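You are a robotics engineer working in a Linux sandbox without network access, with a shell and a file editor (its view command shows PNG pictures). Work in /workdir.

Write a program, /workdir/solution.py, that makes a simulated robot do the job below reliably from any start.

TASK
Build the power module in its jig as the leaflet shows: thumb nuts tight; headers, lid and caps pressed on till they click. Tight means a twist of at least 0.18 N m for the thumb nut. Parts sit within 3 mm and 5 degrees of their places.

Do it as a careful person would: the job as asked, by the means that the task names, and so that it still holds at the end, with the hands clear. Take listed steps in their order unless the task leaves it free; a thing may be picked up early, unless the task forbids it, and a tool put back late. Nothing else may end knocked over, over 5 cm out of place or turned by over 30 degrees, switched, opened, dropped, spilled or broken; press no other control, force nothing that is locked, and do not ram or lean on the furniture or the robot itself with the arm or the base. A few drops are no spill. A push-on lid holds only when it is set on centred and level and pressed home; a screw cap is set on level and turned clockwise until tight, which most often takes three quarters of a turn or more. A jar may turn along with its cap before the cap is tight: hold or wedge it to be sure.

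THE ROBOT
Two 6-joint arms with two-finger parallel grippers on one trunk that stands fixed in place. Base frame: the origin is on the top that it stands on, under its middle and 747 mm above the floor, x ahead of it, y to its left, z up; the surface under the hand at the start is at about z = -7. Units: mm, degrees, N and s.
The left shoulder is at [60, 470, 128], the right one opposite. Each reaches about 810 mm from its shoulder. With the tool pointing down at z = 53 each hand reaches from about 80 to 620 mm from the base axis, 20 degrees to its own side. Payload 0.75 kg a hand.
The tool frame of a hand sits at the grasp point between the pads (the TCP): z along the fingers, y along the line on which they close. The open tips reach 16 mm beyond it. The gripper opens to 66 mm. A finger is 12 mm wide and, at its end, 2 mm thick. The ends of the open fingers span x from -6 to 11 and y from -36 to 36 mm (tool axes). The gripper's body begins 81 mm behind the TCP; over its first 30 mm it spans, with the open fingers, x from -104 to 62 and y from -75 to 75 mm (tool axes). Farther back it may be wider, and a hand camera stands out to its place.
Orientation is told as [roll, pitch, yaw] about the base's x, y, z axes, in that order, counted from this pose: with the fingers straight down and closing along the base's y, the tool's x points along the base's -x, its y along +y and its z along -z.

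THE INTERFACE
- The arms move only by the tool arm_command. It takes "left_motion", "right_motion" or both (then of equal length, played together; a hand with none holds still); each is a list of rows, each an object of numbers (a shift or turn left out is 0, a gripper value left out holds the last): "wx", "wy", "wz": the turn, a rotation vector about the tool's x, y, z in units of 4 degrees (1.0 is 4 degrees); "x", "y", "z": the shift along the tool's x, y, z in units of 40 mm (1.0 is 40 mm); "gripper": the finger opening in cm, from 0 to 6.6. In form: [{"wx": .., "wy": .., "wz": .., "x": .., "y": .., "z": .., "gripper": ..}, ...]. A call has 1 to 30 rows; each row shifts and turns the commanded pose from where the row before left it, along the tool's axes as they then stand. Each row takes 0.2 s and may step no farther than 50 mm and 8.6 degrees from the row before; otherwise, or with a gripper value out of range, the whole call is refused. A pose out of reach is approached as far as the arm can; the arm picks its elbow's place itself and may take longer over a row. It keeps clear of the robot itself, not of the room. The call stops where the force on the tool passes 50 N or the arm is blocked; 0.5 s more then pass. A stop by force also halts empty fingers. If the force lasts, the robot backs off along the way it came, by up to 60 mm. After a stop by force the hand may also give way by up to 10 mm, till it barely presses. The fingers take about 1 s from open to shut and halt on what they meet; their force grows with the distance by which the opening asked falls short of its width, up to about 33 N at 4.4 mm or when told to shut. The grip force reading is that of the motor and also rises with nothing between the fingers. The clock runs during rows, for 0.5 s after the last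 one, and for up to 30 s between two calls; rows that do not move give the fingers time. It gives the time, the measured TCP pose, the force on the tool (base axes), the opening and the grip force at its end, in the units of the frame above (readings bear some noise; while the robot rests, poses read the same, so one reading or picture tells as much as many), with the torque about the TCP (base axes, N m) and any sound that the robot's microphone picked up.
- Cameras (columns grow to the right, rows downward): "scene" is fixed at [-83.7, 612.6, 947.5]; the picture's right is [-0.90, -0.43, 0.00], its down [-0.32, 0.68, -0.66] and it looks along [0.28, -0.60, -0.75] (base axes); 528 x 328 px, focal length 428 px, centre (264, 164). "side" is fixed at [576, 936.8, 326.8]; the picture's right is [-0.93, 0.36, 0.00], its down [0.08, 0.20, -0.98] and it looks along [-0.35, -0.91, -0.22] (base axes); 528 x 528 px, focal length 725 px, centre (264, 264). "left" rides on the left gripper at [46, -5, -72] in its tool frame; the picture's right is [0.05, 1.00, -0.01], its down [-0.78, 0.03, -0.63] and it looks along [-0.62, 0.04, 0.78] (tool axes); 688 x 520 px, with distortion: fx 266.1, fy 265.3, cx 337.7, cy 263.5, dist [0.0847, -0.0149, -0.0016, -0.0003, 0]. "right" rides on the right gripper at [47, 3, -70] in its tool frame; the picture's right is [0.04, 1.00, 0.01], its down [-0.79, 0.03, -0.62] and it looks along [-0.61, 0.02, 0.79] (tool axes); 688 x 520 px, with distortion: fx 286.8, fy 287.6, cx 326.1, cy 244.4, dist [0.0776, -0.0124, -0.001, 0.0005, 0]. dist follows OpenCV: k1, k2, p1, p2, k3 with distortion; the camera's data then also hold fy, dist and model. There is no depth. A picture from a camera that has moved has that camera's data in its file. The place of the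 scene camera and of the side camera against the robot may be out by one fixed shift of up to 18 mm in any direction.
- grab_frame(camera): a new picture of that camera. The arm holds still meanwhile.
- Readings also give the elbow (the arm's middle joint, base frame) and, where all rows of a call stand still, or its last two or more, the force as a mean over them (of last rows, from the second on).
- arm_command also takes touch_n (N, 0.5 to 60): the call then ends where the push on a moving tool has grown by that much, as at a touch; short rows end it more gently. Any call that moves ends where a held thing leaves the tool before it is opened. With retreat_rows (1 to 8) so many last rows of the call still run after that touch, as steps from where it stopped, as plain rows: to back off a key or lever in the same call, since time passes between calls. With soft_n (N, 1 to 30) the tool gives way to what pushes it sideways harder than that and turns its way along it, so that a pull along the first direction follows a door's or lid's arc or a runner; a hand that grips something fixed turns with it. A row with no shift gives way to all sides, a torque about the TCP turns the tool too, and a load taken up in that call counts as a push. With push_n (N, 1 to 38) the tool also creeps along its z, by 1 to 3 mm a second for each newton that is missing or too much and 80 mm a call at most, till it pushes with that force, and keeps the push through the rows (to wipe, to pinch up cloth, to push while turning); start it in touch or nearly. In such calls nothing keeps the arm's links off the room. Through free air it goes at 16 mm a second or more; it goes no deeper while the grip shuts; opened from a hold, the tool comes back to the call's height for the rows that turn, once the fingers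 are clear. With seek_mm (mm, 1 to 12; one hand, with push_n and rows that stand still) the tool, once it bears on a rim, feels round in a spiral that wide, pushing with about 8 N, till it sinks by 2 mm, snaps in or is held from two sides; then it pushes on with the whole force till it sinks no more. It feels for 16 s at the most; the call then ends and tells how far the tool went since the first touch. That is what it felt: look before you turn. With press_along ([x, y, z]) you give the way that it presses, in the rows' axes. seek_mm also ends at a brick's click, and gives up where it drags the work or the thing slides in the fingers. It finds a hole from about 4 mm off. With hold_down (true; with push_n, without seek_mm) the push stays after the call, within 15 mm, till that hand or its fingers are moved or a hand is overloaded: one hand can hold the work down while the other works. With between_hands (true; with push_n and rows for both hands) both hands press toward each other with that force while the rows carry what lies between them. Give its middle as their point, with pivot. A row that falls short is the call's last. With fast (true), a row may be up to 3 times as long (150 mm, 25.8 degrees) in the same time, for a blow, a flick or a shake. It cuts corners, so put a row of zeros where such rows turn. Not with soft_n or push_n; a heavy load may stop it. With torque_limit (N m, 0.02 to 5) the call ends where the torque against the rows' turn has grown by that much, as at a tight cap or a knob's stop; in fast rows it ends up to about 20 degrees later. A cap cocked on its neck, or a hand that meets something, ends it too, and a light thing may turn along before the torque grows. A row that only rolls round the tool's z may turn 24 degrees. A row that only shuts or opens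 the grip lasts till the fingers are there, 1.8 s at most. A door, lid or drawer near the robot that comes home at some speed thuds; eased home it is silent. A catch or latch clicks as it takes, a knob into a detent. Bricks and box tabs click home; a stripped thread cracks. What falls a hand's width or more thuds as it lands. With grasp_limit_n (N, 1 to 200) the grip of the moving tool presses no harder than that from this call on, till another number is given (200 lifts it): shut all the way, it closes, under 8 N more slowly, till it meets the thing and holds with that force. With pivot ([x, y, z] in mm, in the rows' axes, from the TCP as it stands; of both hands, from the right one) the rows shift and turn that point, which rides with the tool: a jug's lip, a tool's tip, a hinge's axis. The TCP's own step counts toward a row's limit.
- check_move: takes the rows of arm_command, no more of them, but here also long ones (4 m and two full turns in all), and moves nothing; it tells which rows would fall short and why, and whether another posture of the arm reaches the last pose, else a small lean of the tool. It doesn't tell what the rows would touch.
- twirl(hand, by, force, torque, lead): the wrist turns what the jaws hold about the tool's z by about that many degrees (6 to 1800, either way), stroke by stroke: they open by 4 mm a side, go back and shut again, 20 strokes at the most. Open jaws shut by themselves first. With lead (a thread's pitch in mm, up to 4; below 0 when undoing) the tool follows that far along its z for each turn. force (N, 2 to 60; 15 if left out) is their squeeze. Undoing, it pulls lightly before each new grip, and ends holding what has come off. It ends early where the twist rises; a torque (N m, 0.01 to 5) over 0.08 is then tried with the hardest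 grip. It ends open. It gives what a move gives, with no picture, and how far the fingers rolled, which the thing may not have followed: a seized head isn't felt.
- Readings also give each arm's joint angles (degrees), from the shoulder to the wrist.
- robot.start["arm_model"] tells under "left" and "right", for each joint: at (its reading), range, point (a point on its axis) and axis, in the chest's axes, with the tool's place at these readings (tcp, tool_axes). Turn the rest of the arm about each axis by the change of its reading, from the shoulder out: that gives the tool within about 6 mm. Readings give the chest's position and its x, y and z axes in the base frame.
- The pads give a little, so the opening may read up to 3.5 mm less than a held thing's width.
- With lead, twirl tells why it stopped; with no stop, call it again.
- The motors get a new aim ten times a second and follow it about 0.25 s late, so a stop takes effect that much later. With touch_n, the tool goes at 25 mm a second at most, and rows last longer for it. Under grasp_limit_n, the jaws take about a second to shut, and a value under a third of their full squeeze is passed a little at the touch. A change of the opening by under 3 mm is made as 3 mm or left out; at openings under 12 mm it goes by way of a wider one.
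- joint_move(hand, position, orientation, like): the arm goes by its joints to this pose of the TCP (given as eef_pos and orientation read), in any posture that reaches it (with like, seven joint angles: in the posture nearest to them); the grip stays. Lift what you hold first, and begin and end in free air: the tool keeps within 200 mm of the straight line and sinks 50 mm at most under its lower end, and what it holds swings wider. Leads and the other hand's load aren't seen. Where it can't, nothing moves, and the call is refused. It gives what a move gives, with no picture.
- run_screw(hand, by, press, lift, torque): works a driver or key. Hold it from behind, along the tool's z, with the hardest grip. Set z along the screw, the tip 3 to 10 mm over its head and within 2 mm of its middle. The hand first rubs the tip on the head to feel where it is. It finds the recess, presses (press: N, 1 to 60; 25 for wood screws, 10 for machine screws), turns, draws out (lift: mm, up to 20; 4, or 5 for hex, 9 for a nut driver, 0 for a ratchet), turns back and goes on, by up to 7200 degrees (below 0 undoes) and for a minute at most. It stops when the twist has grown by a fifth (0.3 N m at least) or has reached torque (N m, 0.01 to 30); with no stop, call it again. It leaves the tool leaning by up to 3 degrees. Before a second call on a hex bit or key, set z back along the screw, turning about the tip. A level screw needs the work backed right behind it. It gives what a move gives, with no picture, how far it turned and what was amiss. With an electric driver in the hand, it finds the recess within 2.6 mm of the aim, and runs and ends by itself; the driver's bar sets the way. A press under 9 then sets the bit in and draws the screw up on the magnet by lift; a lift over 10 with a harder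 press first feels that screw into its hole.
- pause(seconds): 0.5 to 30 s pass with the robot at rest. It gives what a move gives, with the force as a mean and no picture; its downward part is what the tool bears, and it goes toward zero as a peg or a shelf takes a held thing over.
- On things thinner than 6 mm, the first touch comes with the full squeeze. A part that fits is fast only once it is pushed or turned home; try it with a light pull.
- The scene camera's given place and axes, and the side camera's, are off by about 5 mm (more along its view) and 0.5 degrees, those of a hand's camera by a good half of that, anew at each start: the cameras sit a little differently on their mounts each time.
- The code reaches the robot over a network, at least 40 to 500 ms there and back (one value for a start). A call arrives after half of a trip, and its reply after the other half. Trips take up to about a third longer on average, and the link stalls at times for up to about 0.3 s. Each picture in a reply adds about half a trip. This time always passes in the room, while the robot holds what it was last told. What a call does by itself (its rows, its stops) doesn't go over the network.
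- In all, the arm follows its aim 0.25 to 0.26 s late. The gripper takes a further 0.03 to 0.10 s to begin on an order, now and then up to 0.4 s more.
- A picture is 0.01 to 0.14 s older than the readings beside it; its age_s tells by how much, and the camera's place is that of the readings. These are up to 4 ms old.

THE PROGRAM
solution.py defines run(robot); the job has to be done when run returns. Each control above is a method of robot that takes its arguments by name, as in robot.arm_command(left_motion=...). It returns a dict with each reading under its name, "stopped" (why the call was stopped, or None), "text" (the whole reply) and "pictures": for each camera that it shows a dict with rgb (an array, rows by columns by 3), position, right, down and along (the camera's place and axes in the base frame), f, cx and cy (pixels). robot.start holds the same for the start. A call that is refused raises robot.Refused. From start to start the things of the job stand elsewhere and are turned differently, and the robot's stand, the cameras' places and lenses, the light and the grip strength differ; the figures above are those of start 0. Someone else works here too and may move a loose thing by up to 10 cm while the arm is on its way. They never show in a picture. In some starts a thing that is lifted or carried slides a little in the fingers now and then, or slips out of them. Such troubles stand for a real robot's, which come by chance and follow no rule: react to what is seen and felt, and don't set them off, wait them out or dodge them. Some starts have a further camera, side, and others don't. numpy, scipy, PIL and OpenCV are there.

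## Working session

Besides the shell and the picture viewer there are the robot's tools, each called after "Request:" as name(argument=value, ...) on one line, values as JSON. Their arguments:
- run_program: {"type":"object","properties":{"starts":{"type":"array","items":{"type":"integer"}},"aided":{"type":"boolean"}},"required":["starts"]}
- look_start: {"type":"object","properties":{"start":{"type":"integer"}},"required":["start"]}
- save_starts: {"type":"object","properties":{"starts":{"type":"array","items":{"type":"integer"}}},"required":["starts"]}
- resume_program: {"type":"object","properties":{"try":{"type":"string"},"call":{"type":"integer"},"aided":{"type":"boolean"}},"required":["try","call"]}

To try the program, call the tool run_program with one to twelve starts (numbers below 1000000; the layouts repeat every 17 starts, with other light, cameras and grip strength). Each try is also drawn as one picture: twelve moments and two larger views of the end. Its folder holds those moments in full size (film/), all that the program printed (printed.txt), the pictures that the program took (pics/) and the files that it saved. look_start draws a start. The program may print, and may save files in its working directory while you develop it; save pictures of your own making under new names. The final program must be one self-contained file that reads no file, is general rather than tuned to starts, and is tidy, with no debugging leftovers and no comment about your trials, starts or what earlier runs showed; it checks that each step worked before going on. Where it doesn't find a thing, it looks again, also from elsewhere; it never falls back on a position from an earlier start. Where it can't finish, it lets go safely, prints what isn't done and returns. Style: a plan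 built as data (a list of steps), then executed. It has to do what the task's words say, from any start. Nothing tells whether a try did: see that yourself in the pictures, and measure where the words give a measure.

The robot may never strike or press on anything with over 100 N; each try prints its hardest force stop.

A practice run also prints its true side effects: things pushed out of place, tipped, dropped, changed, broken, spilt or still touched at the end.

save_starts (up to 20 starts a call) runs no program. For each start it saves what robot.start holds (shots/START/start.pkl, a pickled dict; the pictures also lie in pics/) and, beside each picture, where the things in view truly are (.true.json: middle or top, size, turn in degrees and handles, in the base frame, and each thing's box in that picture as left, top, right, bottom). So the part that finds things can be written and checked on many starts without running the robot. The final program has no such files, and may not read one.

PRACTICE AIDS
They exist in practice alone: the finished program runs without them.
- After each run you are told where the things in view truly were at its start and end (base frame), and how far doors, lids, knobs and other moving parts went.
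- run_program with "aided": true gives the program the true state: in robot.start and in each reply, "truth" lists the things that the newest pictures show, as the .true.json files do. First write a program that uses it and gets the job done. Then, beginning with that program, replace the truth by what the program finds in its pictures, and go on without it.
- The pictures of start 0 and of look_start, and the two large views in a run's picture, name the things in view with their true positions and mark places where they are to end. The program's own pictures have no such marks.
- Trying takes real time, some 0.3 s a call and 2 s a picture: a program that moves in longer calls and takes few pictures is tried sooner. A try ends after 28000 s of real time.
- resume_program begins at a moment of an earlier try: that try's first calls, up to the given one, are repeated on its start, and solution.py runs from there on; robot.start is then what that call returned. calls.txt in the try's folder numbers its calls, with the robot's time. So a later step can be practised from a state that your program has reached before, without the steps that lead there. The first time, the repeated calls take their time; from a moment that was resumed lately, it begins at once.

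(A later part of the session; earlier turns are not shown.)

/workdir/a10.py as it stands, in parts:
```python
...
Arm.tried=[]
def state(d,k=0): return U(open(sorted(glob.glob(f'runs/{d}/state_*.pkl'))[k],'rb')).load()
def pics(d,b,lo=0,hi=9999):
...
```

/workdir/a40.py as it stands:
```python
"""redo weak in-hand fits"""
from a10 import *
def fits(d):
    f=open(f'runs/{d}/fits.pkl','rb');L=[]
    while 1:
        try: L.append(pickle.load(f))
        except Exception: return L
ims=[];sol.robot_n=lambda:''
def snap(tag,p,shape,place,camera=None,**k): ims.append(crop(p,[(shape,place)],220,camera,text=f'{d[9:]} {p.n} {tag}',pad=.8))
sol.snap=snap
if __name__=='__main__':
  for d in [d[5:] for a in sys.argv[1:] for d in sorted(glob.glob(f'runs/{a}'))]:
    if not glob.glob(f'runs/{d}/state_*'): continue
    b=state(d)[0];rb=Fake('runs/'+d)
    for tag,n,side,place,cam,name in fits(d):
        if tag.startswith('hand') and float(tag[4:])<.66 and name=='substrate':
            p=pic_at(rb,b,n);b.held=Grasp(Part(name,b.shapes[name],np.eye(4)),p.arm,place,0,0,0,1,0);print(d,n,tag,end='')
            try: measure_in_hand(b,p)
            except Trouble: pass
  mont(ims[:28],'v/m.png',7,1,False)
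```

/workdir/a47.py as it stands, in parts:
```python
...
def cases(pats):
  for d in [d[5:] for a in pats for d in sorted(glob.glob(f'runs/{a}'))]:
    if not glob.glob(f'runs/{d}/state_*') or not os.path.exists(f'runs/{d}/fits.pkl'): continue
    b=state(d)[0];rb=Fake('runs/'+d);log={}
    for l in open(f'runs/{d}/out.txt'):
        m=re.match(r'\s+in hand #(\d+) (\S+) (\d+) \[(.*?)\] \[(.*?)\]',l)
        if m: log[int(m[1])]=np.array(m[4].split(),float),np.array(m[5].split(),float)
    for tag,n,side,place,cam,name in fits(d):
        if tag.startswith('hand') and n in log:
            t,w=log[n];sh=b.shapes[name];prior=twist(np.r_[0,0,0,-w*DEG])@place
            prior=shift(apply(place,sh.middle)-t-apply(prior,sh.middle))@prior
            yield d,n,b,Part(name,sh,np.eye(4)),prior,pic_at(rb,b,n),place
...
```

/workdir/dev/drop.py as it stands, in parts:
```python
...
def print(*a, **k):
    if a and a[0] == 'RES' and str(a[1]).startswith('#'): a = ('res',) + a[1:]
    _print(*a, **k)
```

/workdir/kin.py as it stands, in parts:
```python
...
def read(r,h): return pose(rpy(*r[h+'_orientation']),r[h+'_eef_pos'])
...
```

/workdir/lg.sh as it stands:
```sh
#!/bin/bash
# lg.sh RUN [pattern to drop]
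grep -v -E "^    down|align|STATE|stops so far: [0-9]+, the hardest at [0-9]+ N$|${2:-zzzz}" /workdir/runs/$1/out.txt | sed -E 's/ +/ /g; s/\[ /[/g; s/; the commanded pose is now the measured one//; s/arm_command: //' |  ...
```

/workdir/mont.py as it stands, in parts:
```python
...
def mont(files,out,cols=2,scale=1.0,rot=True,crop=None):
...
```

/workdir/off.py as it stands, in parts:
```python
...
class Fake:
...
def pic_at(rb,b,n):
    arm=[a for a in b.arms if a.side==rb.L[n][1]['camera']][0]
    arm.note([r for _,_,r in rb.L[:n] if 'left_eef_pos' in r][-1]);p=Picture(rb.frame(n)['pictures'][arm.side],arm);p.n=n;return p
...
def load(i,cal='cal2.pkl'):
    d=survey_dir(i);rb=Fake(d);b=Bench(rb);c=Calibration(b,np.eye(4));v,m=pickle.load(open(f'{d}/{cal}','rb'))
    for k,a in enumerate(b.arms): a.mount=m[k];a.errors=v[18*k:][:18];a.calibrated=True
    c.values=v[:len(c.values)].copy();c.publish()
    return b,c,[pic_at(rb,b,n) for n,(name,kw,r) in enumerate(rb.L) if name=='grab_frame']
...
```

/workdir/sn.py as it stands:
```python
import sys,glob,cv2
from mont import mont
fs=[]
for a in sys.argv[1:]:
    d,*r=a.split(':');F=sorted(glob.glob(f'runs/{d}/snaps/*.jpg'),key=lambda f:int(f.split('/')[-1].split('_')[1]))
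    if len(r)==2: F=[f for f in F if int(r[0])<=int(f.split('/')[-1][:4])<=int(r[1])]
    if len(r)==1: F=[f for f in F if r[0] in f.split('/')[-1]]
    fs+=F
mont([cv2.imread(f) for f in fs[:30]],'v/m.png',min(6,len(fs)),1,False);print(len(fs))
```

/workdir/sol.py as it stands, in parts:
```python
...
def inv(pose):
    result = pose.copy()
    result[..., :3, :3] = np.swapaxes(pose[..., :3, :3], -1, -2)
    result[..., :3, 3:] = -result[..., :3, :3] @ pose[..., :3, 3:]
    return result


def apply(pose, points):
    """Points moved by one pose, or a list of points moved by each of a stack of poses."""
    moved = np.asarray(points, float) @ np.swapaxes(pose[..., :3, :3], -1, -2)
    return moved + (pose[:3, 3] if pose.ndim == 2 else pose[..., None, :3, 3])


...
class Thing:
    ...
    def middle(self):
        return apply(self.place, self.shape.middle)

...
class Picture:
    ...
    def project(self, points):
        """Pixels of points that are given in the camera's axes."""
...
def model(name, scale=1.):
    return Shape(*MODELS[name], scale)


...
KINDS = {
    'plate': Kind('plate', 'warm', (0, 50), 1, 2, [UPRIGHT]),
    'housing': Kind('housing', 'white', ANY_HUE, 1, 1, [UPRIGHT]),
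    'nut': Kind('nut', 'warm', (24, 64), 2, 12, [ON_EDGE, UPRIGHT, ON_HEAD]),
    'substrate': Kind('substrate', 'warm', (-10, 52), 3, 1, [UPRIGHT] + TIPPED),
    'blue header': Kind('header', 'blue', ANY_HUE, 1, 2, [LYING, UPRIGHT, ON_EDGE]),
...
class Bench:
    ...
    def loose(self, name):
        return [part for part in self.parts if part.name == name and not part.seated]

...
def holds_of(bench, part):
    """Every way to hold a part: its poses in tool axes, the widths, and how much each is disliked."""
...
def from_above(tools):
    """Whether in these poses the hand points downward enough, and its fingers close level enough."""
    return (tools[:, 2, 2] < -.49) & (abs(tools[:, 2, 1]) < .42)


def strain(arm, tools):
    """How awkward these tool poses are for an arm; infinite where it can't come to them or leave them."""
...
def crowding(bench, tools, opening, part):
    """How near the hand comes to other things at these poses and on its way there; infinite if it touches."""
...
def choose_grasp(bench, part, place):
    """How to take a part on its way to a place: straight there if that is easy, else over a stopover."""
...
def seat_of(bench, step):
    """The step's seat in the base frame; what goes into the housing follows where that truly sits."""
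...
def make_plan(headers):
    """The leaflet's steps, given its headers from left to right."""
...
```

View /workdir/v/m.png

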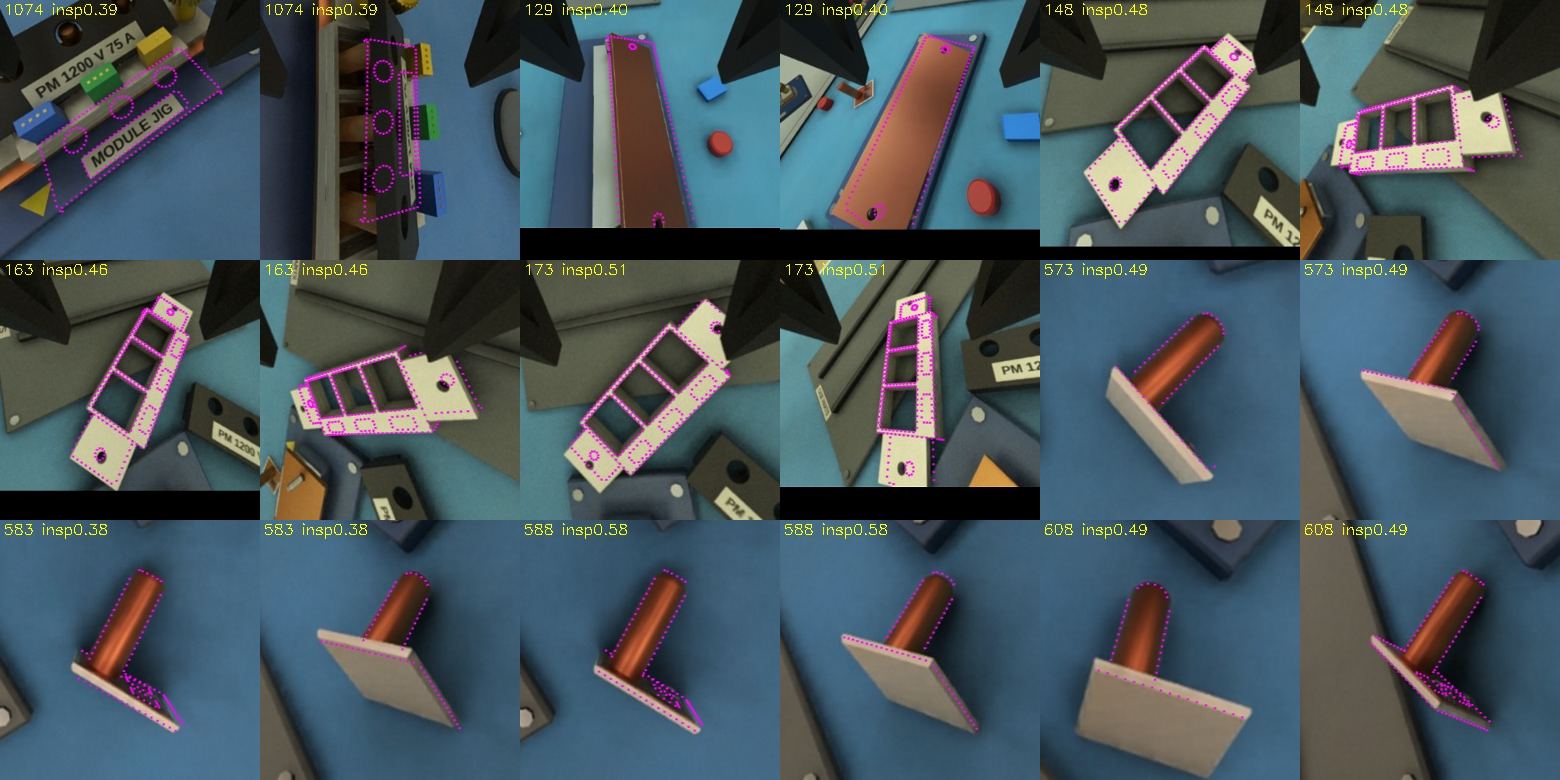

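```bash
cd /workdir && python3 sn.py 029_start2:149:160 029_start2:235:246 029_start8:113:148 029_start9:502:530; ./lg.sh 029_start2 drag | sed -n '/DROP #148/,/#238/p' | grep -v "^res"; ./lg.sh 029_start8 drag | sed -n '/DROP #112/,/#166/p'| grep -v "^res"; ./lg.sh 029_start13 | sed -n '/DROP #352/,$p' | head -12;  ./lg.sh 029_start4 | sed -n '/DROP #976/,$p' | grep -v press | head -24; cat mont.py
```

```text
14
 DROP #148 plate [252.05 40.26 67.75] [-4.21 1.5 70.38]
set in the plate: let go
 spot warm [316.43 41.2 7.37] plate 0.98
 inspect plate #159 0.97 2 [0.22 0.01 -0.2 -0.2 0.13 -0.05]
set in the plate: there was no way to take the plate where it lay
 inspect plate #179 0.98 2 [-0.67 0.8 -0.49 -0.82 -0.09 0.12]
set in the plate: there was no way to take the plate where it lay
 inspect plate #199 0.44 2 [-1.91 1.15 -3.1 0.23 -0.06 -0.42]
 spot warm [337.69 48.71 7.37] plate 0.98
set in the plate: the plate is not where it was
 inspect plate #204 0.97 2 [-0.17 0.2 0.02 0.07 0.06 0.04]
set in the plate: there was no way to take the plate where it lay
 inspect plate #224 0.95 2 [-0.81 0.56 0.03 -0.13 0.03 -0.11]
set in the plate: there was no way to take the plate where it lay
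 DROP #112 plate [294.65 62.57 65.75] [3.1 4.05 67.69]
set in the plate: let go
 spot warm [343.02 66.36 8.06] plate 0.71
 inspect plate #122 0.52 2 [-3.15 0.31 -0.16 -0.25 0.17 -0.06]
 spot warm [343.6 91.81 8.06] plate 0.44
 spot warm [340.79 69.18 8.06] plate 0.96
set in the plate: the plate is not where it was
 inspect plate #127 0.96 2 [0.06 0.09 0.17 -0. 0.08 -0.03]
set in the plate: there was no way to take the plate where it lay
 inspect plate #147 0.25 2 [-6.01 9.03 0.81 7.13 -1.53 -0.46]
 spot warm [340. 66.37 8.06] plate 0.97
set in the plate: the plate is not where it was
 inspect plate #152 0.96 2 [0.08 0.03 0.13 -0.35 -0.03 -0.01]
set in the plate: there was no way to take the plate where it lay
 DROP #352 nut [236.85 13.28 69.13] [69. -2.51 74.87]
set in the nut: let go
res #352 set in the nut let go
 spot warm [201.95 42.54 4.26] substrate 0.39
 spot warm [228.23 208.43 4.26] substrate 0.39
 spot warm [272.44 -309.15 4.26] substrate 0.52
 spot warm [275.05 -311.85 4.26] substrate 0.52
 spot warm [280.08 -310.67 4.26] substrate 0.68
RES gave up at 4 no nut was found
 DROP #976 cap [219.08 23.29 89.93] [-2.16 13.78 91.06]
set in the cap: let go
res #976 set in the cap let go
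 spot warm [188.53 -31.64 8.87] yellow header 0.36
 spot warm [211.06 58.12 8.87] cap 0.38
 inspect cap #991 0.87 2 [0.05 0.13 13.67 179.33 -0.01 -0.05]
 ends [4.7 1.2]
 grasp right 4.9 True leans [7, 8] [466.78 -263.39 5.74] [219.48 20.67 52.29]
 last look #995 0.82 [-0.02 -0.1 -0.06 -0. 0.29 0. ]
 gripped #1000 16.6 of 17.8 22.4 [1.61 0.39 0.91 -0.02 -0.29 -0.1 ]
 in hand #1003 0.63 46 [-0. 0. -0.] [0. 0. -0.]
 at #1008 [-0.5 -2.84 14.33 -0.32 -0.48 0.22] [2.7, 7.2, 13.3] 4.4
 in hand #1011 0.78 46 [0.05 -0. -0.15] [-0.02 0.25 0. ]
 at #1018 [0.86 -2.28 13.85 -0.55 -0.34 0.02] [2.2, 8.8, 13.0] 4.1
 in hand #1021 0.76 46 [-0. 0. -0.] [0. -0. -0.]
 at #1030 [-0.14 -5.01 12.56 -0.54 -0.44 -0.28] [2.9, 7.2, 11.6] 2.3
 at #1031 [0.38 -5.75 12.18 -0.64 -0.64 -0.07] [3.1, 8.0, 15.1] 6.9
 in hand #1034 0.79 46 [0. 0. -0.] [0. 0. -0.]
 at #1041 [-0.41 -0.15 6.56 -0.25 -0.03 -0.17] [0.2, 2.1, 3.0] -1.0
 at #1042 [-0.48 -0.11 2.26 -0.25 -0.03 -0.07] [-0.4, 2.6, 3.5] -0.3
 seat cap #1050 0.76 155 [-0.07 -0.12 1.48 0.05 0.12 -0. ]
 #1060 joint_move: heard: snap
 seat cap #1067 0.84 155 [-0.35 0.34 0.34 -0.19 0.51 -0. ]
== 21 set in the cap (34.5, 14.7, 30.5)
import sys,cv2,numpy as np,glob
def mont(files,out,cols=2,scale=1.0,rot=True,crop=None):
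    ims=[]
    for f in files:
        im=cv2.imread(f) if isinstance(f,str) else f
        if rot and im.shape[1]==688: im=im[::-1,::-1].copy()
        if im.shape[:2]!=(520,688) and isinstance(f,str):
            c=np.zeros((520,688,3),np.uint8); c[:min(520,im.shape[0]),:min(688,im.shape[1])]=im[:520,:688]; im=c
        if crop: im=im[crop[1]:crop[3],crop[0]:crop[2]]
        im=cv2.resize(im,None,fx=scale,fy=scale,interpolation=cv2.INTER_CUBIC if scale>1 else cv2.INTER_AREA)
        if isinstance(f,str): cv2.putText(im,f.split('/')[-1][:-4],(3,16),0,0.55,(0,255,255),1)
        ims.append(im)
    while len(ims)%cols: ims.append(np.zeros_like(ims[0]))
    cv2.imwrite(out,np.vstack([np.hstack(ims[k:k+cols]) for k in range(0,len(ims),cols)]))
if __name__=='__main__':
    run,cols,scale=sys.argv[1],int(sys.argv[2]),float(sys.argv[3])
    d=glob.glob(f'runs/{run}*')[0]
    mont([glob.glob(f'{d}/pics/{int(n):03d}_*.png')[0] for n in sys.argv[4:]],'v/m.png',cols,scale)
```

View /workdir/v/m.png

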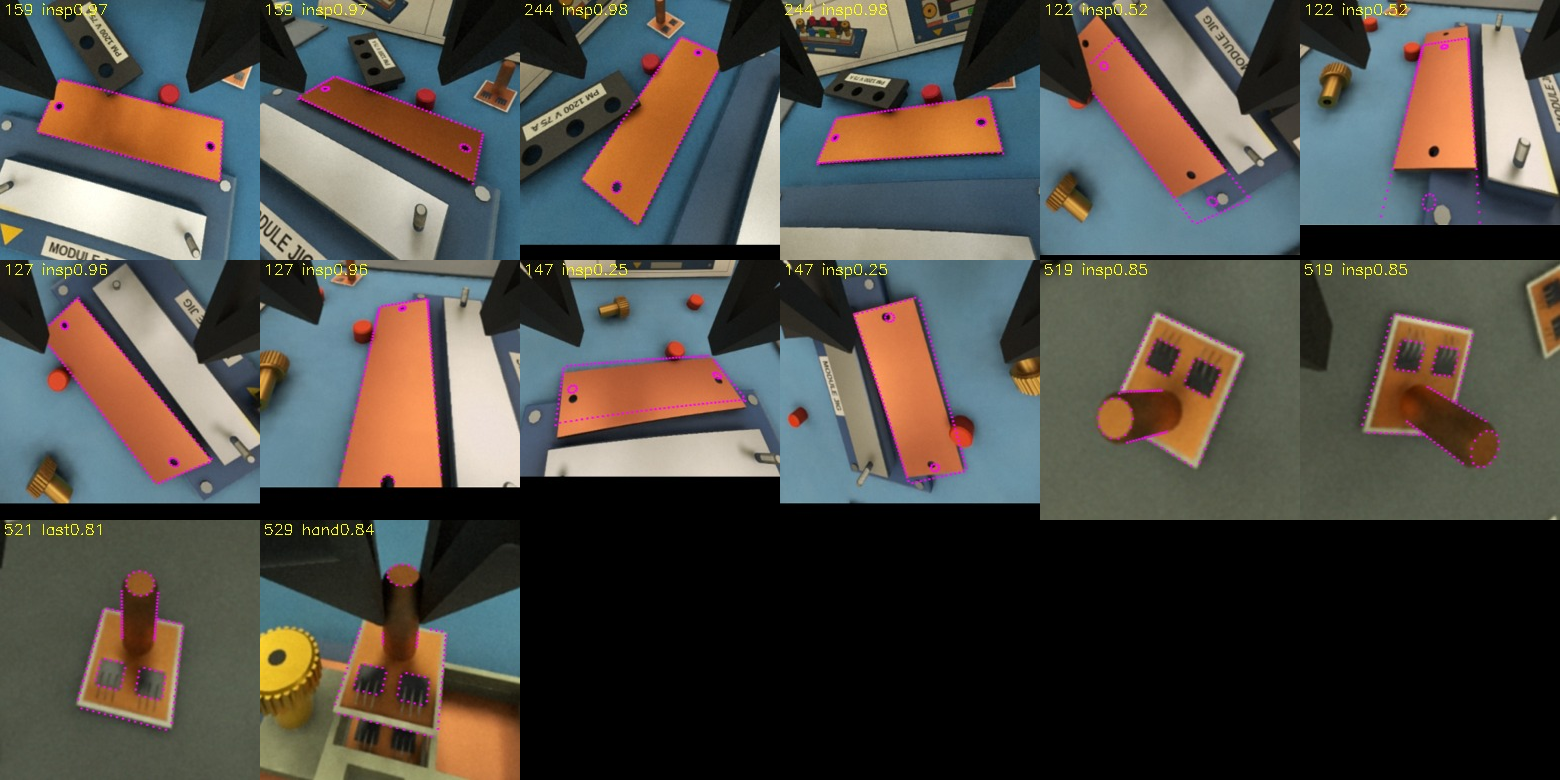

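```bash
cd /workdir && cat src/30_vision.py | sed -n '60,217p'; cat off.py; cat a48.py
```

```text
            red, green, blue = cv2.split(self.rgb / np.float32(self.arm.grey))
            if colour == 'warm':
                mask = (red > 1.45 * np.minimum(blue, green) + .05) & (red > .8 * green) & (red > blue)
            elif colour == 'green':
                mask = green > 1.35 * np.maximum(red, blue) + .05
            elif colour == 'blue':
                tint = 4 * (blue - green) / (blue + green + .1)
                mask = (tint > np.clip(local_median(tint) + .2, .5, 1.1)) & (blue > 2.1 * red + .02)
            else:
                brightest = np.maximum(np.maximum(red, blue), green)
                level = np.minimum(red, blue)
                mask = (level > np.clip(1.3 * local_median(level), .85, 1.4)) & (level > .7 * brightest)
            self.masks[colour] = np.packbits(mask & (self.blind == 0), 1)
        return np.unpackbits(self.masks[colour], 1, self.blind.shape[1])

    def edge_field(self, pixels, margin, blur):
        """Round these pixels, the direction of the edge as a doubled angle; near zero where it is plain."""
        (left, top), (right, bottom) = np.maximum([pixels.min(0) - margin, pixels.max(0) + margin], 0).astype(int)
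        window = np.s_[top:bottom, left:right]
        gx, gy = [cv2.Sobel(self.rgb[window], cv2.CV_32F, a, 1 - a, scale=1 / 8) for a in (1, 0)]
        a, b = [cv2.transform(product, np.ones((1, 3), np.float32)) for product in (gx * gx - gy * gy, 2 * gx * gy)]
        strength = (self.blind[window] == 0) / (cv2.magnitude(a, b) + 60)
        directions = np.zeros(self.blind.shape + (2,), np.float32)
        directions[window] = cv2.GaussianBlur(np.dstack([a * strength, b * strength]), (0, 0), blur)
        return directions

    def nearest_edges(self, pixels, normals, radius):
        """How far along each normal the likeliest edge lies, how distinct it is (0 to 1), and which way glare shifts it."""
        steps = np.arange(-radius - 1, radius + 1.01, .5)
        lines = pixels[:, None] + steps[:, None] * normals[:, None]
        aside = normals[:, None, ::-1] * [1, -1]
        profile = sum(cv2.remap(self.rgb, np.float32(lines + k * aside), None, cv2.INTER_CUBIC) / 3
                      for k in (-1, 0, 1))
        slope = np.linalg.norm(profile[:, 3:] - profile[:, :-3], axis=2) / 1.5
        before, peak, after, steps = slope[:, :-2], slope[:, 1:-1], slope[:, 2:], steps[2:-3] + .25
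        usable = (peak >= before) & (peak > after) & (peak > 2.5) & ~self.is_blind(lines[:, 2:-3])
        merit = usable * np.sqrt(peak) * np.exp(-.5 * (steps / (.6 * radius)) ** 2)
        line, best = np.arange(len(pixels)), merit.argmax(1)
        before, peak, after = before[line, best], peak[line, best], after[line, best]
        between = np.clip(.25 * (before - after) / np.minimum(before - 2 * peak + after, -1e-6), -.5, .5)
        near, far = profile[line, best], profile[line, best + 5]
        clipped, contrast = np.clip((np.maximum(near, far) - 235) / 15, 0, 1), unit(near - far)
        return steps[best] + between, usable[line, best] * peak ** 2 / (peak ** 2 + 40), (clipped * contrast * abs(contrast)).sum(1)


View = namedtuple('View', 'picture camera slack', defaults=(.01,))
Fit = namedtuple('Fit', 'place score count information')


def local_median(level):
    coarse = cv2.medianBlur(np.uint8(np.clip(level[::4, ::4] * 100, 0, 255)), 25)
    return cv2.resize(coarse, level.shape[::-1]) / np.float32(100)


def hue_of(rgb):
    """Degrees from -60 (magenta) over 0 (red) and 120 (green) to 300."""
    return (cv2.cvtColor(np.float32(rgb).reshape(1, 1, 3), cv2.COLOR_RGB2HSV)[0, 0, 0] + 60) % 360 - 60


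def sheet(place, length, width, step):
    """A sheet of points round a place's origin, in rows as seen from its upper side."""
    x, y = np.meshgrid(np.arange(-length / 2, length / 2, step), np.arange(width / 2, -width / 2, -step))
    return apply(place, np.dstack([x, y, 0 * x]))


def camera_pose(raw):
    left, _, right = np.linalg.svd(np.array([raw['right'], raw['down'], raw['along']]).T)
    pose = shift(raw['position'])
    pose[:3, :3] = left @ right
    return pose


def visible_edges(view, shape, place, others=()):
    """The model's edge points that a view shows, with their pixels and their normals in the picture."""
    eye, to_camera = view.camera[:3, 3], inv(view.camera)
    points, along = shape.seen_from(apply(inv(place), eye))
    points, along = apply(place, points), along @ place[:3, :3].T
    pixels = view.picture.project(apply(to_camera, points))
    runs = unit(view.picture.project(apply(to_camera, points + .1 * along)) - pixels)
    seen = ~view.picture.is_blind(pixels) & (apply(to_camera, points)[:, 2] > 10)
    for other in others:
        if seen.any():
            seen[seen] = ~other.hides(points[seen] + 1.5 * unit(eye - points[seen]), eye, .3)
    return points[seen], pixels[seen], runs[seen, ::-1] * [1, -1]


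def best_slide(edge_field, pixels, normals, reach):
    """The shift in the picture that lays the model's edges best on the edges there, and how well."""
    steps = np.arange(-reach, reach + 1, max(1, reach // 8))
    slides = np.c_[tuple(grid(steps, steps))].astype(int)
    rows, columns = edge_field.shape[:2]
    at = np.clip(np.rint(pixels).astype(int) + slides[:, None], 0, [columns - 1, rows - 1])
    doubled = np.c_[normals[:, 0] ** 2 - normals[:, 1] ** 2, 2 * normals.prod(1)]
    agreement = edge_field.reshape(-1, 2).take(at @ [1, columns], 0).reshape(len(slides), -1) @ doubled.ravel()
    return slides[agreement.argmax()], agreement.max() / (len(pixels) + 10)


def fit(shape, start, views, spread, radii=(4, 3, 2, 2), others=(), slide=0):
    """Moves a model from its start place until its edges lie on those in the views.

    spread tells how far the start may be out: mm along, and degrees about, the frame's axes.
    Each view has unknowns of its own besides: a shift by about its slack, and how far its glare spreads.
    With slide, each picture is first searched that many pixels around.
    """
    centre, own = apply(start, shape.middle), [0, 1, 2, 6]
    prior = np.diag((np.array(spread) * [1, 1, 1, DEG, DEG, DEG]) ** -2.)
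    place, total, slacks = start, np.zeros(6), np.zeros((len(views), 4))
    for radius in radii:
        matches = {}
        for index, view in enumerate(views):
            points, pixels, normals = visible_edges(view, shape, shift(slacks[index, :3]) @ place, others)
            if len(points) < 10:
                continue
            jump = np.zeros(2)
            if slide:
                jump = best_slide(view.picture.edge_field(pixels, slide + 6, max(1, slide / 12)), pixels, normals, slide)[0]
            offset, weight, glare = view.picture.nearest_edges(pixels + jump, normals, radius)
            nudged = view.picture.project(apply(inv(view.camera), points + .01 * np.eye(3)[:, None]))
            slope = 100 * ((nudged - pixels) * normals).sum(2).T
            slope = np.c_[slope, np.cross(points - centre - total[:3], slope), glare]
            matches[index] = [slope, offset + normals @ jump + slope[:, :3] @ slacks[index, :3], weight, offset - glare * slacks[index, 3]]
        if not matches:
            return Fit(start, 0., 0, prior * 0)
        for _ in range(4):
            information, pull, coupled = prior * 0, -prior @ total, {}
            for index, (slope, offset, weight, error) in matches.items():
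                weighted = slope.T * (4 * weight / (1 + (error / (.3 * radius)) ** 2) ** 2)
                block, drive = weighted @ slope, weighted @ offset
                give = np.linalg.inv(block[own][:, own] + np.diag(np.r_[[views[index].slack] * 3, .3] ** -2))
                information = information + block[:6, :6] - block[:6, own] @ give @ block[own, :6]
                pull += drive[:6] - block[:6, own] @ give @ drive[own]
                coupled[index] = give, block, drive
            step = np.linalg.solve(information + prior, pull)
            for index, (give, block, drive) in coupled.items():
                slacks[index] = give @ (drive[own] - block[own, :6] @ step)
                slope, offset = matches[index][:2]
                matches[index][3] = offset - slope[:, :6] @ step - slope[:, own] @ slacks[index]
        pivot = shift(centre + total[:3])
        place, total, slide = pivot @ twist(step) @ inv(pivot) @ place, total + step, 0
    weight, error = [np.concatenate([match[k] for match in matches.values()]) for k in (2, 3)]
    fit.glare = slacks[:, 3]  #D
    return Fit(place, (weight / (1 + (error / .8) ** 4)).mean(), len(weight), information)


def sweep(shape, guesses, view, edge_field, reach, keep=3):
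    """The few guesses that fit a view best, each shifted on its level to where it does."""
    ranked = []
    for place in guesses:
        points, pixels, normals = visible_edges(view, shape, place)
        if len(points) > 15:
            thin = slice(None, None, 1 + len(points) // 120)
            jump, agreement = best_slide(edge_field, pixels[thin], normals[thin], reach)
            ranked.append((agreement, place, points.mean(0), jump))
    best = []
    for _, place, middle, jump in sorted(ranked, key=lambda entry: -entry[0])[:keep]:
        pixel = view.picture.project(apply(inv(view.camera), middle))
        best.append(shift(np.nan_to_num(view.picture.on_level(pixel + jump, middle[2])[0] - middle)) @ place)
    return best
"""offline helpers: replay of logged runs"""
import os
os.environ["OMP_NUM_THREADS"]=os.environ["OPENBLAS_NUM_THREADS"]="1"
from sol import *
import sol,pickle,glob,time,sys
from mont import mont
np.set_printoptions(precision=2,suppress=True,linewidth=220)
U6=np.array([1,1,1,DEG,DEG,DEG])
def calls(d):
    f=open(d+'/calls.pkl','rb');L=[]
    while 1:
        try: L.append(pickle.load(f))
        except Exception: return L
class Fake:
    class Refused(Exception): pass
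    def __init__(s,d): s.d=d;s.L=calls(d);s.start=s.L[0][2];s.n=0;s.png=dict(zip([n for n,c in enumerate(s.L) if c[0]=='grab_frame'],sorted([f for f in glob.glob(d+'/pics/*.png') if '/000_' not in f],key=lambda f:int(f.split('/')[-1].split('_')[0]))))
    def frame(s,n):
        r=s.L[n][2];c=s.L[n][1]['camera'];return {**r,'pictures':{c:{**r['pictures'][c],'rgb':cv2.imread(s.png[n])[...,::-1]}}}
    def grab_frame(s,camera): s.n+=1;return s.frame(s.n)
def pic_at(rb,b,n):
    arm=[a for a in b.arms if a.side==rb.L[n][1]['camera']][0]
    arm.note([r for _,_,r in rb.L[:n] if 'left_eef_pos' in r][-1]);p=Picture(rb.frame(n)['pictures'][arm.side],arm);p.n=n;return p
def survey_dir(i): return [d for d in sorted(glob.glob(f'runs/0[01]?_start{i}')) if os.path.exists(d+'/cal.pkl')][-1]
def load(i,cal='cal2.pkl'):
    d=survey_dir(i);rb=Fake(d);b=Bench(rb);c=Calibration(b,np.eye(4));v,m=pickle.load(open(f'{d}/{cal}','rb'))
    for k,a in enumerate(b.arms): a.mount=m[k];a.errors=v[18*k:][:18];a.calibrated=True
    c.values=v[:len(c.values)].copy();c.publish()
    return b,c,[pic_at(rb,b,n) for n,(name,kw,r) in enumerate(rb.L) if name=='grab_frame']
def sheet2(T,x0,x1,y0,y1,step):
    x,y=np.meshgrid(np.arange(x0,x1,step),np.arange(y1,y0,-step));return apply(T,np.dstack([x,y,0*x]))
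def draw(p,items,k=2,camera=None,others=()):
    im=cv2.resize(p.rgb[...,::-1],None,fx=k,fy=k,interpolation=cv2.INTER_CUBIC);allp=[]
    for sh,T in items:
        for u in visible_edges(View(p,p.camera if camera is None else camera),sh,T,others)[1]:
            allp.append(u*k);cv2.circle(im,tuple(np.rint(((u+.5)*k-.5)*16).astype(int)),14,(255,0,255),-1,cv2.LINE_AA,4)
    return im,np.array(allp)
def crop(p,items,size=260,camera=None,others=(),text='',pad=.62):
    u=draw(p,items,1,camera,others)[1]
    if not len(u): return np.zeros((size,size,3),np.uint8)
    c=(u.min(0)+u.max(0))/2;r=np.ptp(u,axis=0).max()*pad+3;k=int(np.ceil(size/2/r))
    im=cv2.resize(cv2.getRectSubPix(draw(p,items,k,camera,others)[0],(int(2*r*k),)*2,tuple(c*k)),(size,size),interpolation=cv2.INTER_AREA)[::-1,::-1].copy()
    cv2.putText(im,text,(3,14),0,.45,(0,255,255));return im

def load2(i):
    from tr import truth
    b,c,P=load(i)
    for a in b.arms:
        a.grey=np.nanmedian(np.vstack([p.colours_at(sheet(b.fixtures[n].place@shift([0,0,5.5]),180,220,12)).reshape(-1,3) for n in ('left tray','right tray') for p in P if p.arm is a]),0)
    b.shapes={n:model(k.model,b.scale) for n,k in KINDS.items()}
    return b,c,P
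from a47 import *
prev={}
for d,n,b,part,hold,p,old in cases(sys.argv[1:]):
    g=Grasp(part,p.arm,hold,0,0,0,1,0);t0=time.time();f=fit_in_hand(g,[p])
    s=slide_between(old,f.place)
    if s[0]>1.5 or s[1]>4 or f.score<.55: print(d,n,part.name,'%.2f'%f.score,'new',untwist(shift(-PAD)@f.place@inv(hold)@shift(PAD))/U6,'old',np.array(slide_between(hold,old)),'%.1fs'%(time.time()-t0))
    if d=='025_start41' and n==511: prev=g,p
    elif d=='025_start41' and n>511: f=fit_in_hand(prev[0],[prev[1],p]);print('  pair',f.score,untwist(shift(-PAD)@f.place@inv(prev[0].hold)@shift(PAD))/U6)
```

```bash
cd /workdir && cat a47.py | head -30; cat > a50.py <<'EOF'
from off import *
import re
class U(pickle.Unpickler):
    def persistent_load(s,k): return None if k=='ROBOT' else getattr(sol,k)
def state(d,n):
    f=[f for f in sorted(glob.glob(f'runs/{d}/state_*.pkl')) if int(f[-8:-4])<=n][-1]
    b=U(open(f,'rb')).load()[0]
    b.shapes={n:model(k.model,b.scale) for n,k in KINDS.items()}
    for p in b.parts: p.shape=b.shapes[p.name]
    return b
def drops(pat):
    for d in sorted(glob.glob('runs/'+pat)):
        for m in re.finditer(r'DROP #(\d+) ([a-z ]+) \[([^\]]*)\] \[([^\]]*)\]',open(d+'/out.txt').read()):
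            yield d[5:],int(m[1]),m[2],np.array(m[3].split(),float),np.array(m[4].split(),float)
if __name__=='__main__':
    ims=[]
    for d,n,name,at,loc in drops(sys.argv[1]):
        if abs(loc[0])<90 and abs(loc[1])<45 and name not in('plate','housing','lid'):
            rb=Fake('runs/'+d);b=state(d,n);k=[k for k in rb.png if k>n][1];p=pic_at(rb,b,k)
            c=p.project(apply(inv(p.camera),np.r_[at[:2],b.top+45]))
            im=cv2.resize(cv2.getRectSubPix(np.ascontiguousarray(p.rgb[...,::-1]),(200,200),tuple(map(float,c))),(260,260))[::-1,::-1].copy()
            cv2.putText(im,f'{d[9:]} {n} {name}',(3,14),0,.5,(0,255,255));ims.append(im)
    mont(ims,'v/m.png',6,1,False)
EOF
python3 a50.py '029*'
```

```text
"""in-hand fits with their priors: all candidates"""
from a40 import *
import re
def cases(pats):
  for d in [d[5:] for a in pats for d in sorted(glob.glob(f'runs/{a}'))]:
    if not glob.glob(f'runs/{d}/state_*') or not os.path.exists(f'runs/{d}/fits.pkl'): continue
    b=state(d)[0];rb=Fake('runs/'+d);log={}
    for l in open(f'runs/{d}/out.txt'):
        m=re.match(r'\s+in hand #(\d+) (\S+) (\d+) \[(.*?)\] \[(.*?)\]',l)
        if m: log[int(m[1])]=np.array(m[4].split(),float),np.array(m[5].split(),float)
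    for tag,n,side,place,cam,name in fits(d):
        if tag.startswith('hand') and n in log:
            t,w=log[n];sh=b.shapes[name];prior=twist(np.r_[0,0,0,-w*DEG])@place
            prior=shift(apply(place,sh.middle)-t-apply(prior,sh.middle))@prior
            yield d,n,b,Part(name,sh,np.eye(4)),prior,pic_at(rb,b,n),place
if __name__=='__main__':
  out=[]
  for d,n,b,part,hold,p,old in cases(sys.argv[2:]):
    v=[View(p,p.arm.eye)];sh=part.shape
    C=[fit(sh,hold,v,[.01]*6,[2]),fit(sh,hold,v,(.3,.3,.3,.5,1,.5),(6,4,3,2,2))]
    if max(C[0].score,C[1].score)<.75:
        turns=[a*Y for a in (0,-10,10,-22,22,-35,35,-50,50)]+[a*hold[:3,2] for a in (-4,4,-8,8,-13,13) if part.name=='substrate']
        C+=[fit(sh,twist(np.r_[PAD,t*DEG])@shift(-PAD)@hold,v,(1,.4,1,1,3,1),(8,6,4,3,2,2),slide=24) for t in turns]
        out.append((d,n,part.name,[(c.score,c.count,untwist(shift(-PAD)@c.place@inv(hold)@shift(PAD))/U6) for c in C]))
  pickle.dump(out,open(sys.argv[1],'wb'))
```

View /workdir/v/m.png

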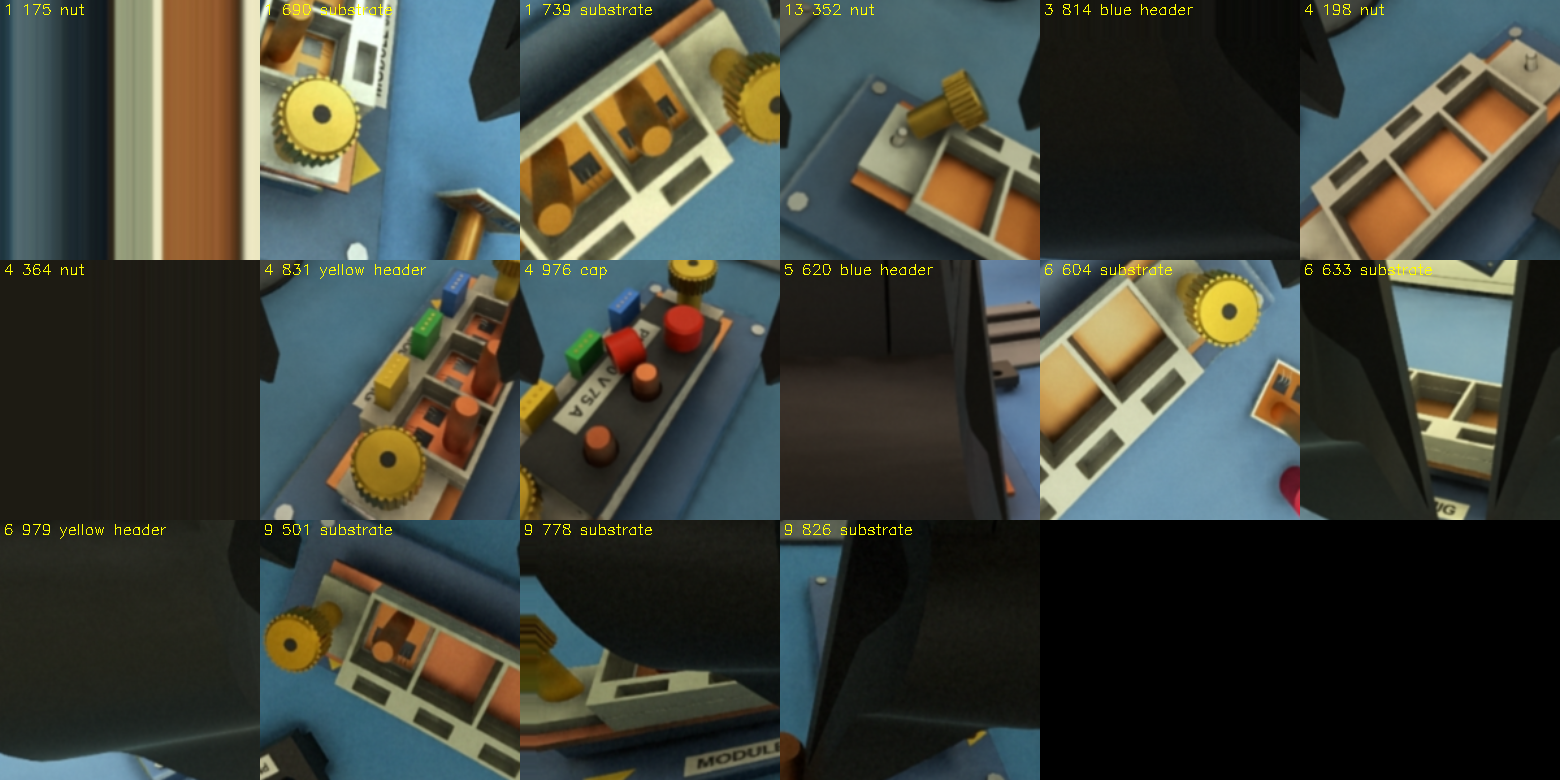

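```bash
cd /workdir && grep -n "def look_down" -A14 src/78_survey.py; cat > a51.py <<'EOF'
from a50 import *
def fits(d):
    f=open(f'runs/{d}/fits.pkl','rb');L=[]
    while 1:
        try: L.append(pickle.load(f))
        except Exception: return L
if __name__=='__main__':
  for d,n,name in (('029_start10',588,'substrate'),('029_start8',127,'plate'),('029_start8',152,'plate'),('029_start2',159,'plate'),('029_start2',204,'plate'),('029_start1',700,'substrate')):
    b=state(d,n);place=[f for f in fits(d) if f[1]<=n and f[0].startswith('insp')][-1][3]
    part=min(b.loose(name),key=lambda p:np.linalg.norm(p.middle-place[:3,3]));part.place=place
    holds,widths,_=holds_of(b,part);tools=place@inv(holds);u=from_above(tools);s=np.min([strain(a,tools) for a in b.arms],0);u2=u&np.isfinite(s)
    print(d,n,'up',place[2,:3],'z',part.middle[2]-b.top,len(holds),u.sum(),u2.sum(),[np.isfinite(crowding(b,tools[u2],widths[0]+k,part)).sum() for k in (12,6)])
    ok=np.isfinite(crowding(b,tools[u2],widths[0]+12,part));print('  tool z in part',np.round(np.degrees(np.arccos(-inv(holds[u2][ok])[:,2,2]))))
    step=[s for s in make_plan(['blue header']*3) if s.name==name][0];t=time.time();g=choose_grasp(b,part,seat_of(b,step));print('  ',g and (g.cost,g.final),time.time()-t)
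EOF
python3 a51.py
```

```text
9:def look_down(bench, arm, target, distance=290, slants=(0, 15, 30, 45)):
10-    """Takes a picture of a place from as nearly above it as the arm can; None if it can't."""
11-    postures = bench.viewpoints(arm, target, [distance], slants, around(8))
12-    if len(postures):
13-        eyes = (arm.tool_at(postures) @ arm.eye)[:, :3, 3]
14-        bench.travel(arm, postures[np.argmin(2 * angle_between(eyes - target, Z) + abs(postures - arm.joints).max(1))])
15-        return arm.photograph()
16-
17-
18-def jig_fits(bench, picture):
19-    """The jig fitted round each patch that may be its label, its block or its triangle."""
20-    shape, view = model('jig', bench.scale), View(picture, picture.camera)
21-    edge_field = picture.edge_field(np.zeros((1, 2)), 999, 1.5)
22-    for colour, point, least, most in JIG_MARKS:
23-        for spot in spots(bench, picture, colour):
029_start10 588 up [-0.96 -0.   -0.28] z 9.286742746002592 552 30 26 [np.int64(9), np.int64(11)]
  tool z in part [120. 100. 120. 100. 100. 120. 120. 120. 100.]
   None 0.980658769607544
029_start8 127 up [0.02 0.29 0.96] z 10.244009115408927 126 126 122 [np.int64(0), np.int64(0)]
  tool z in part []
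   None 0.5658409595489502
029_start8 152 up [0.02 0.28 0.96] z 10.065513591735245 126 126 123 [np.int64(0), np.int64(0)]
  tool z in part []
   None 0.5617613792419434
029_start2 159 up [-0.    0.22  0.97] z 7.289664551210295 126 126 126 [np.int64(0), np.int64(0)]
  tool z in part []
   None 0.5546138286590576
029_start2 204 up [-0.  0.  1.] z 1.3350831892251738 126 126 126 [np.int64(0), np.int64(0)]
  tool z in part []
   None 0.5514547824859619
029_start1 700 up [ 0.   -0.99 -0.12] z 14.69332183217721 552 38 29 [np.int64(4), np.int64(4)]
  tool z in part [100.  80.  80. 100.]
   None 1.1245498657226562
```

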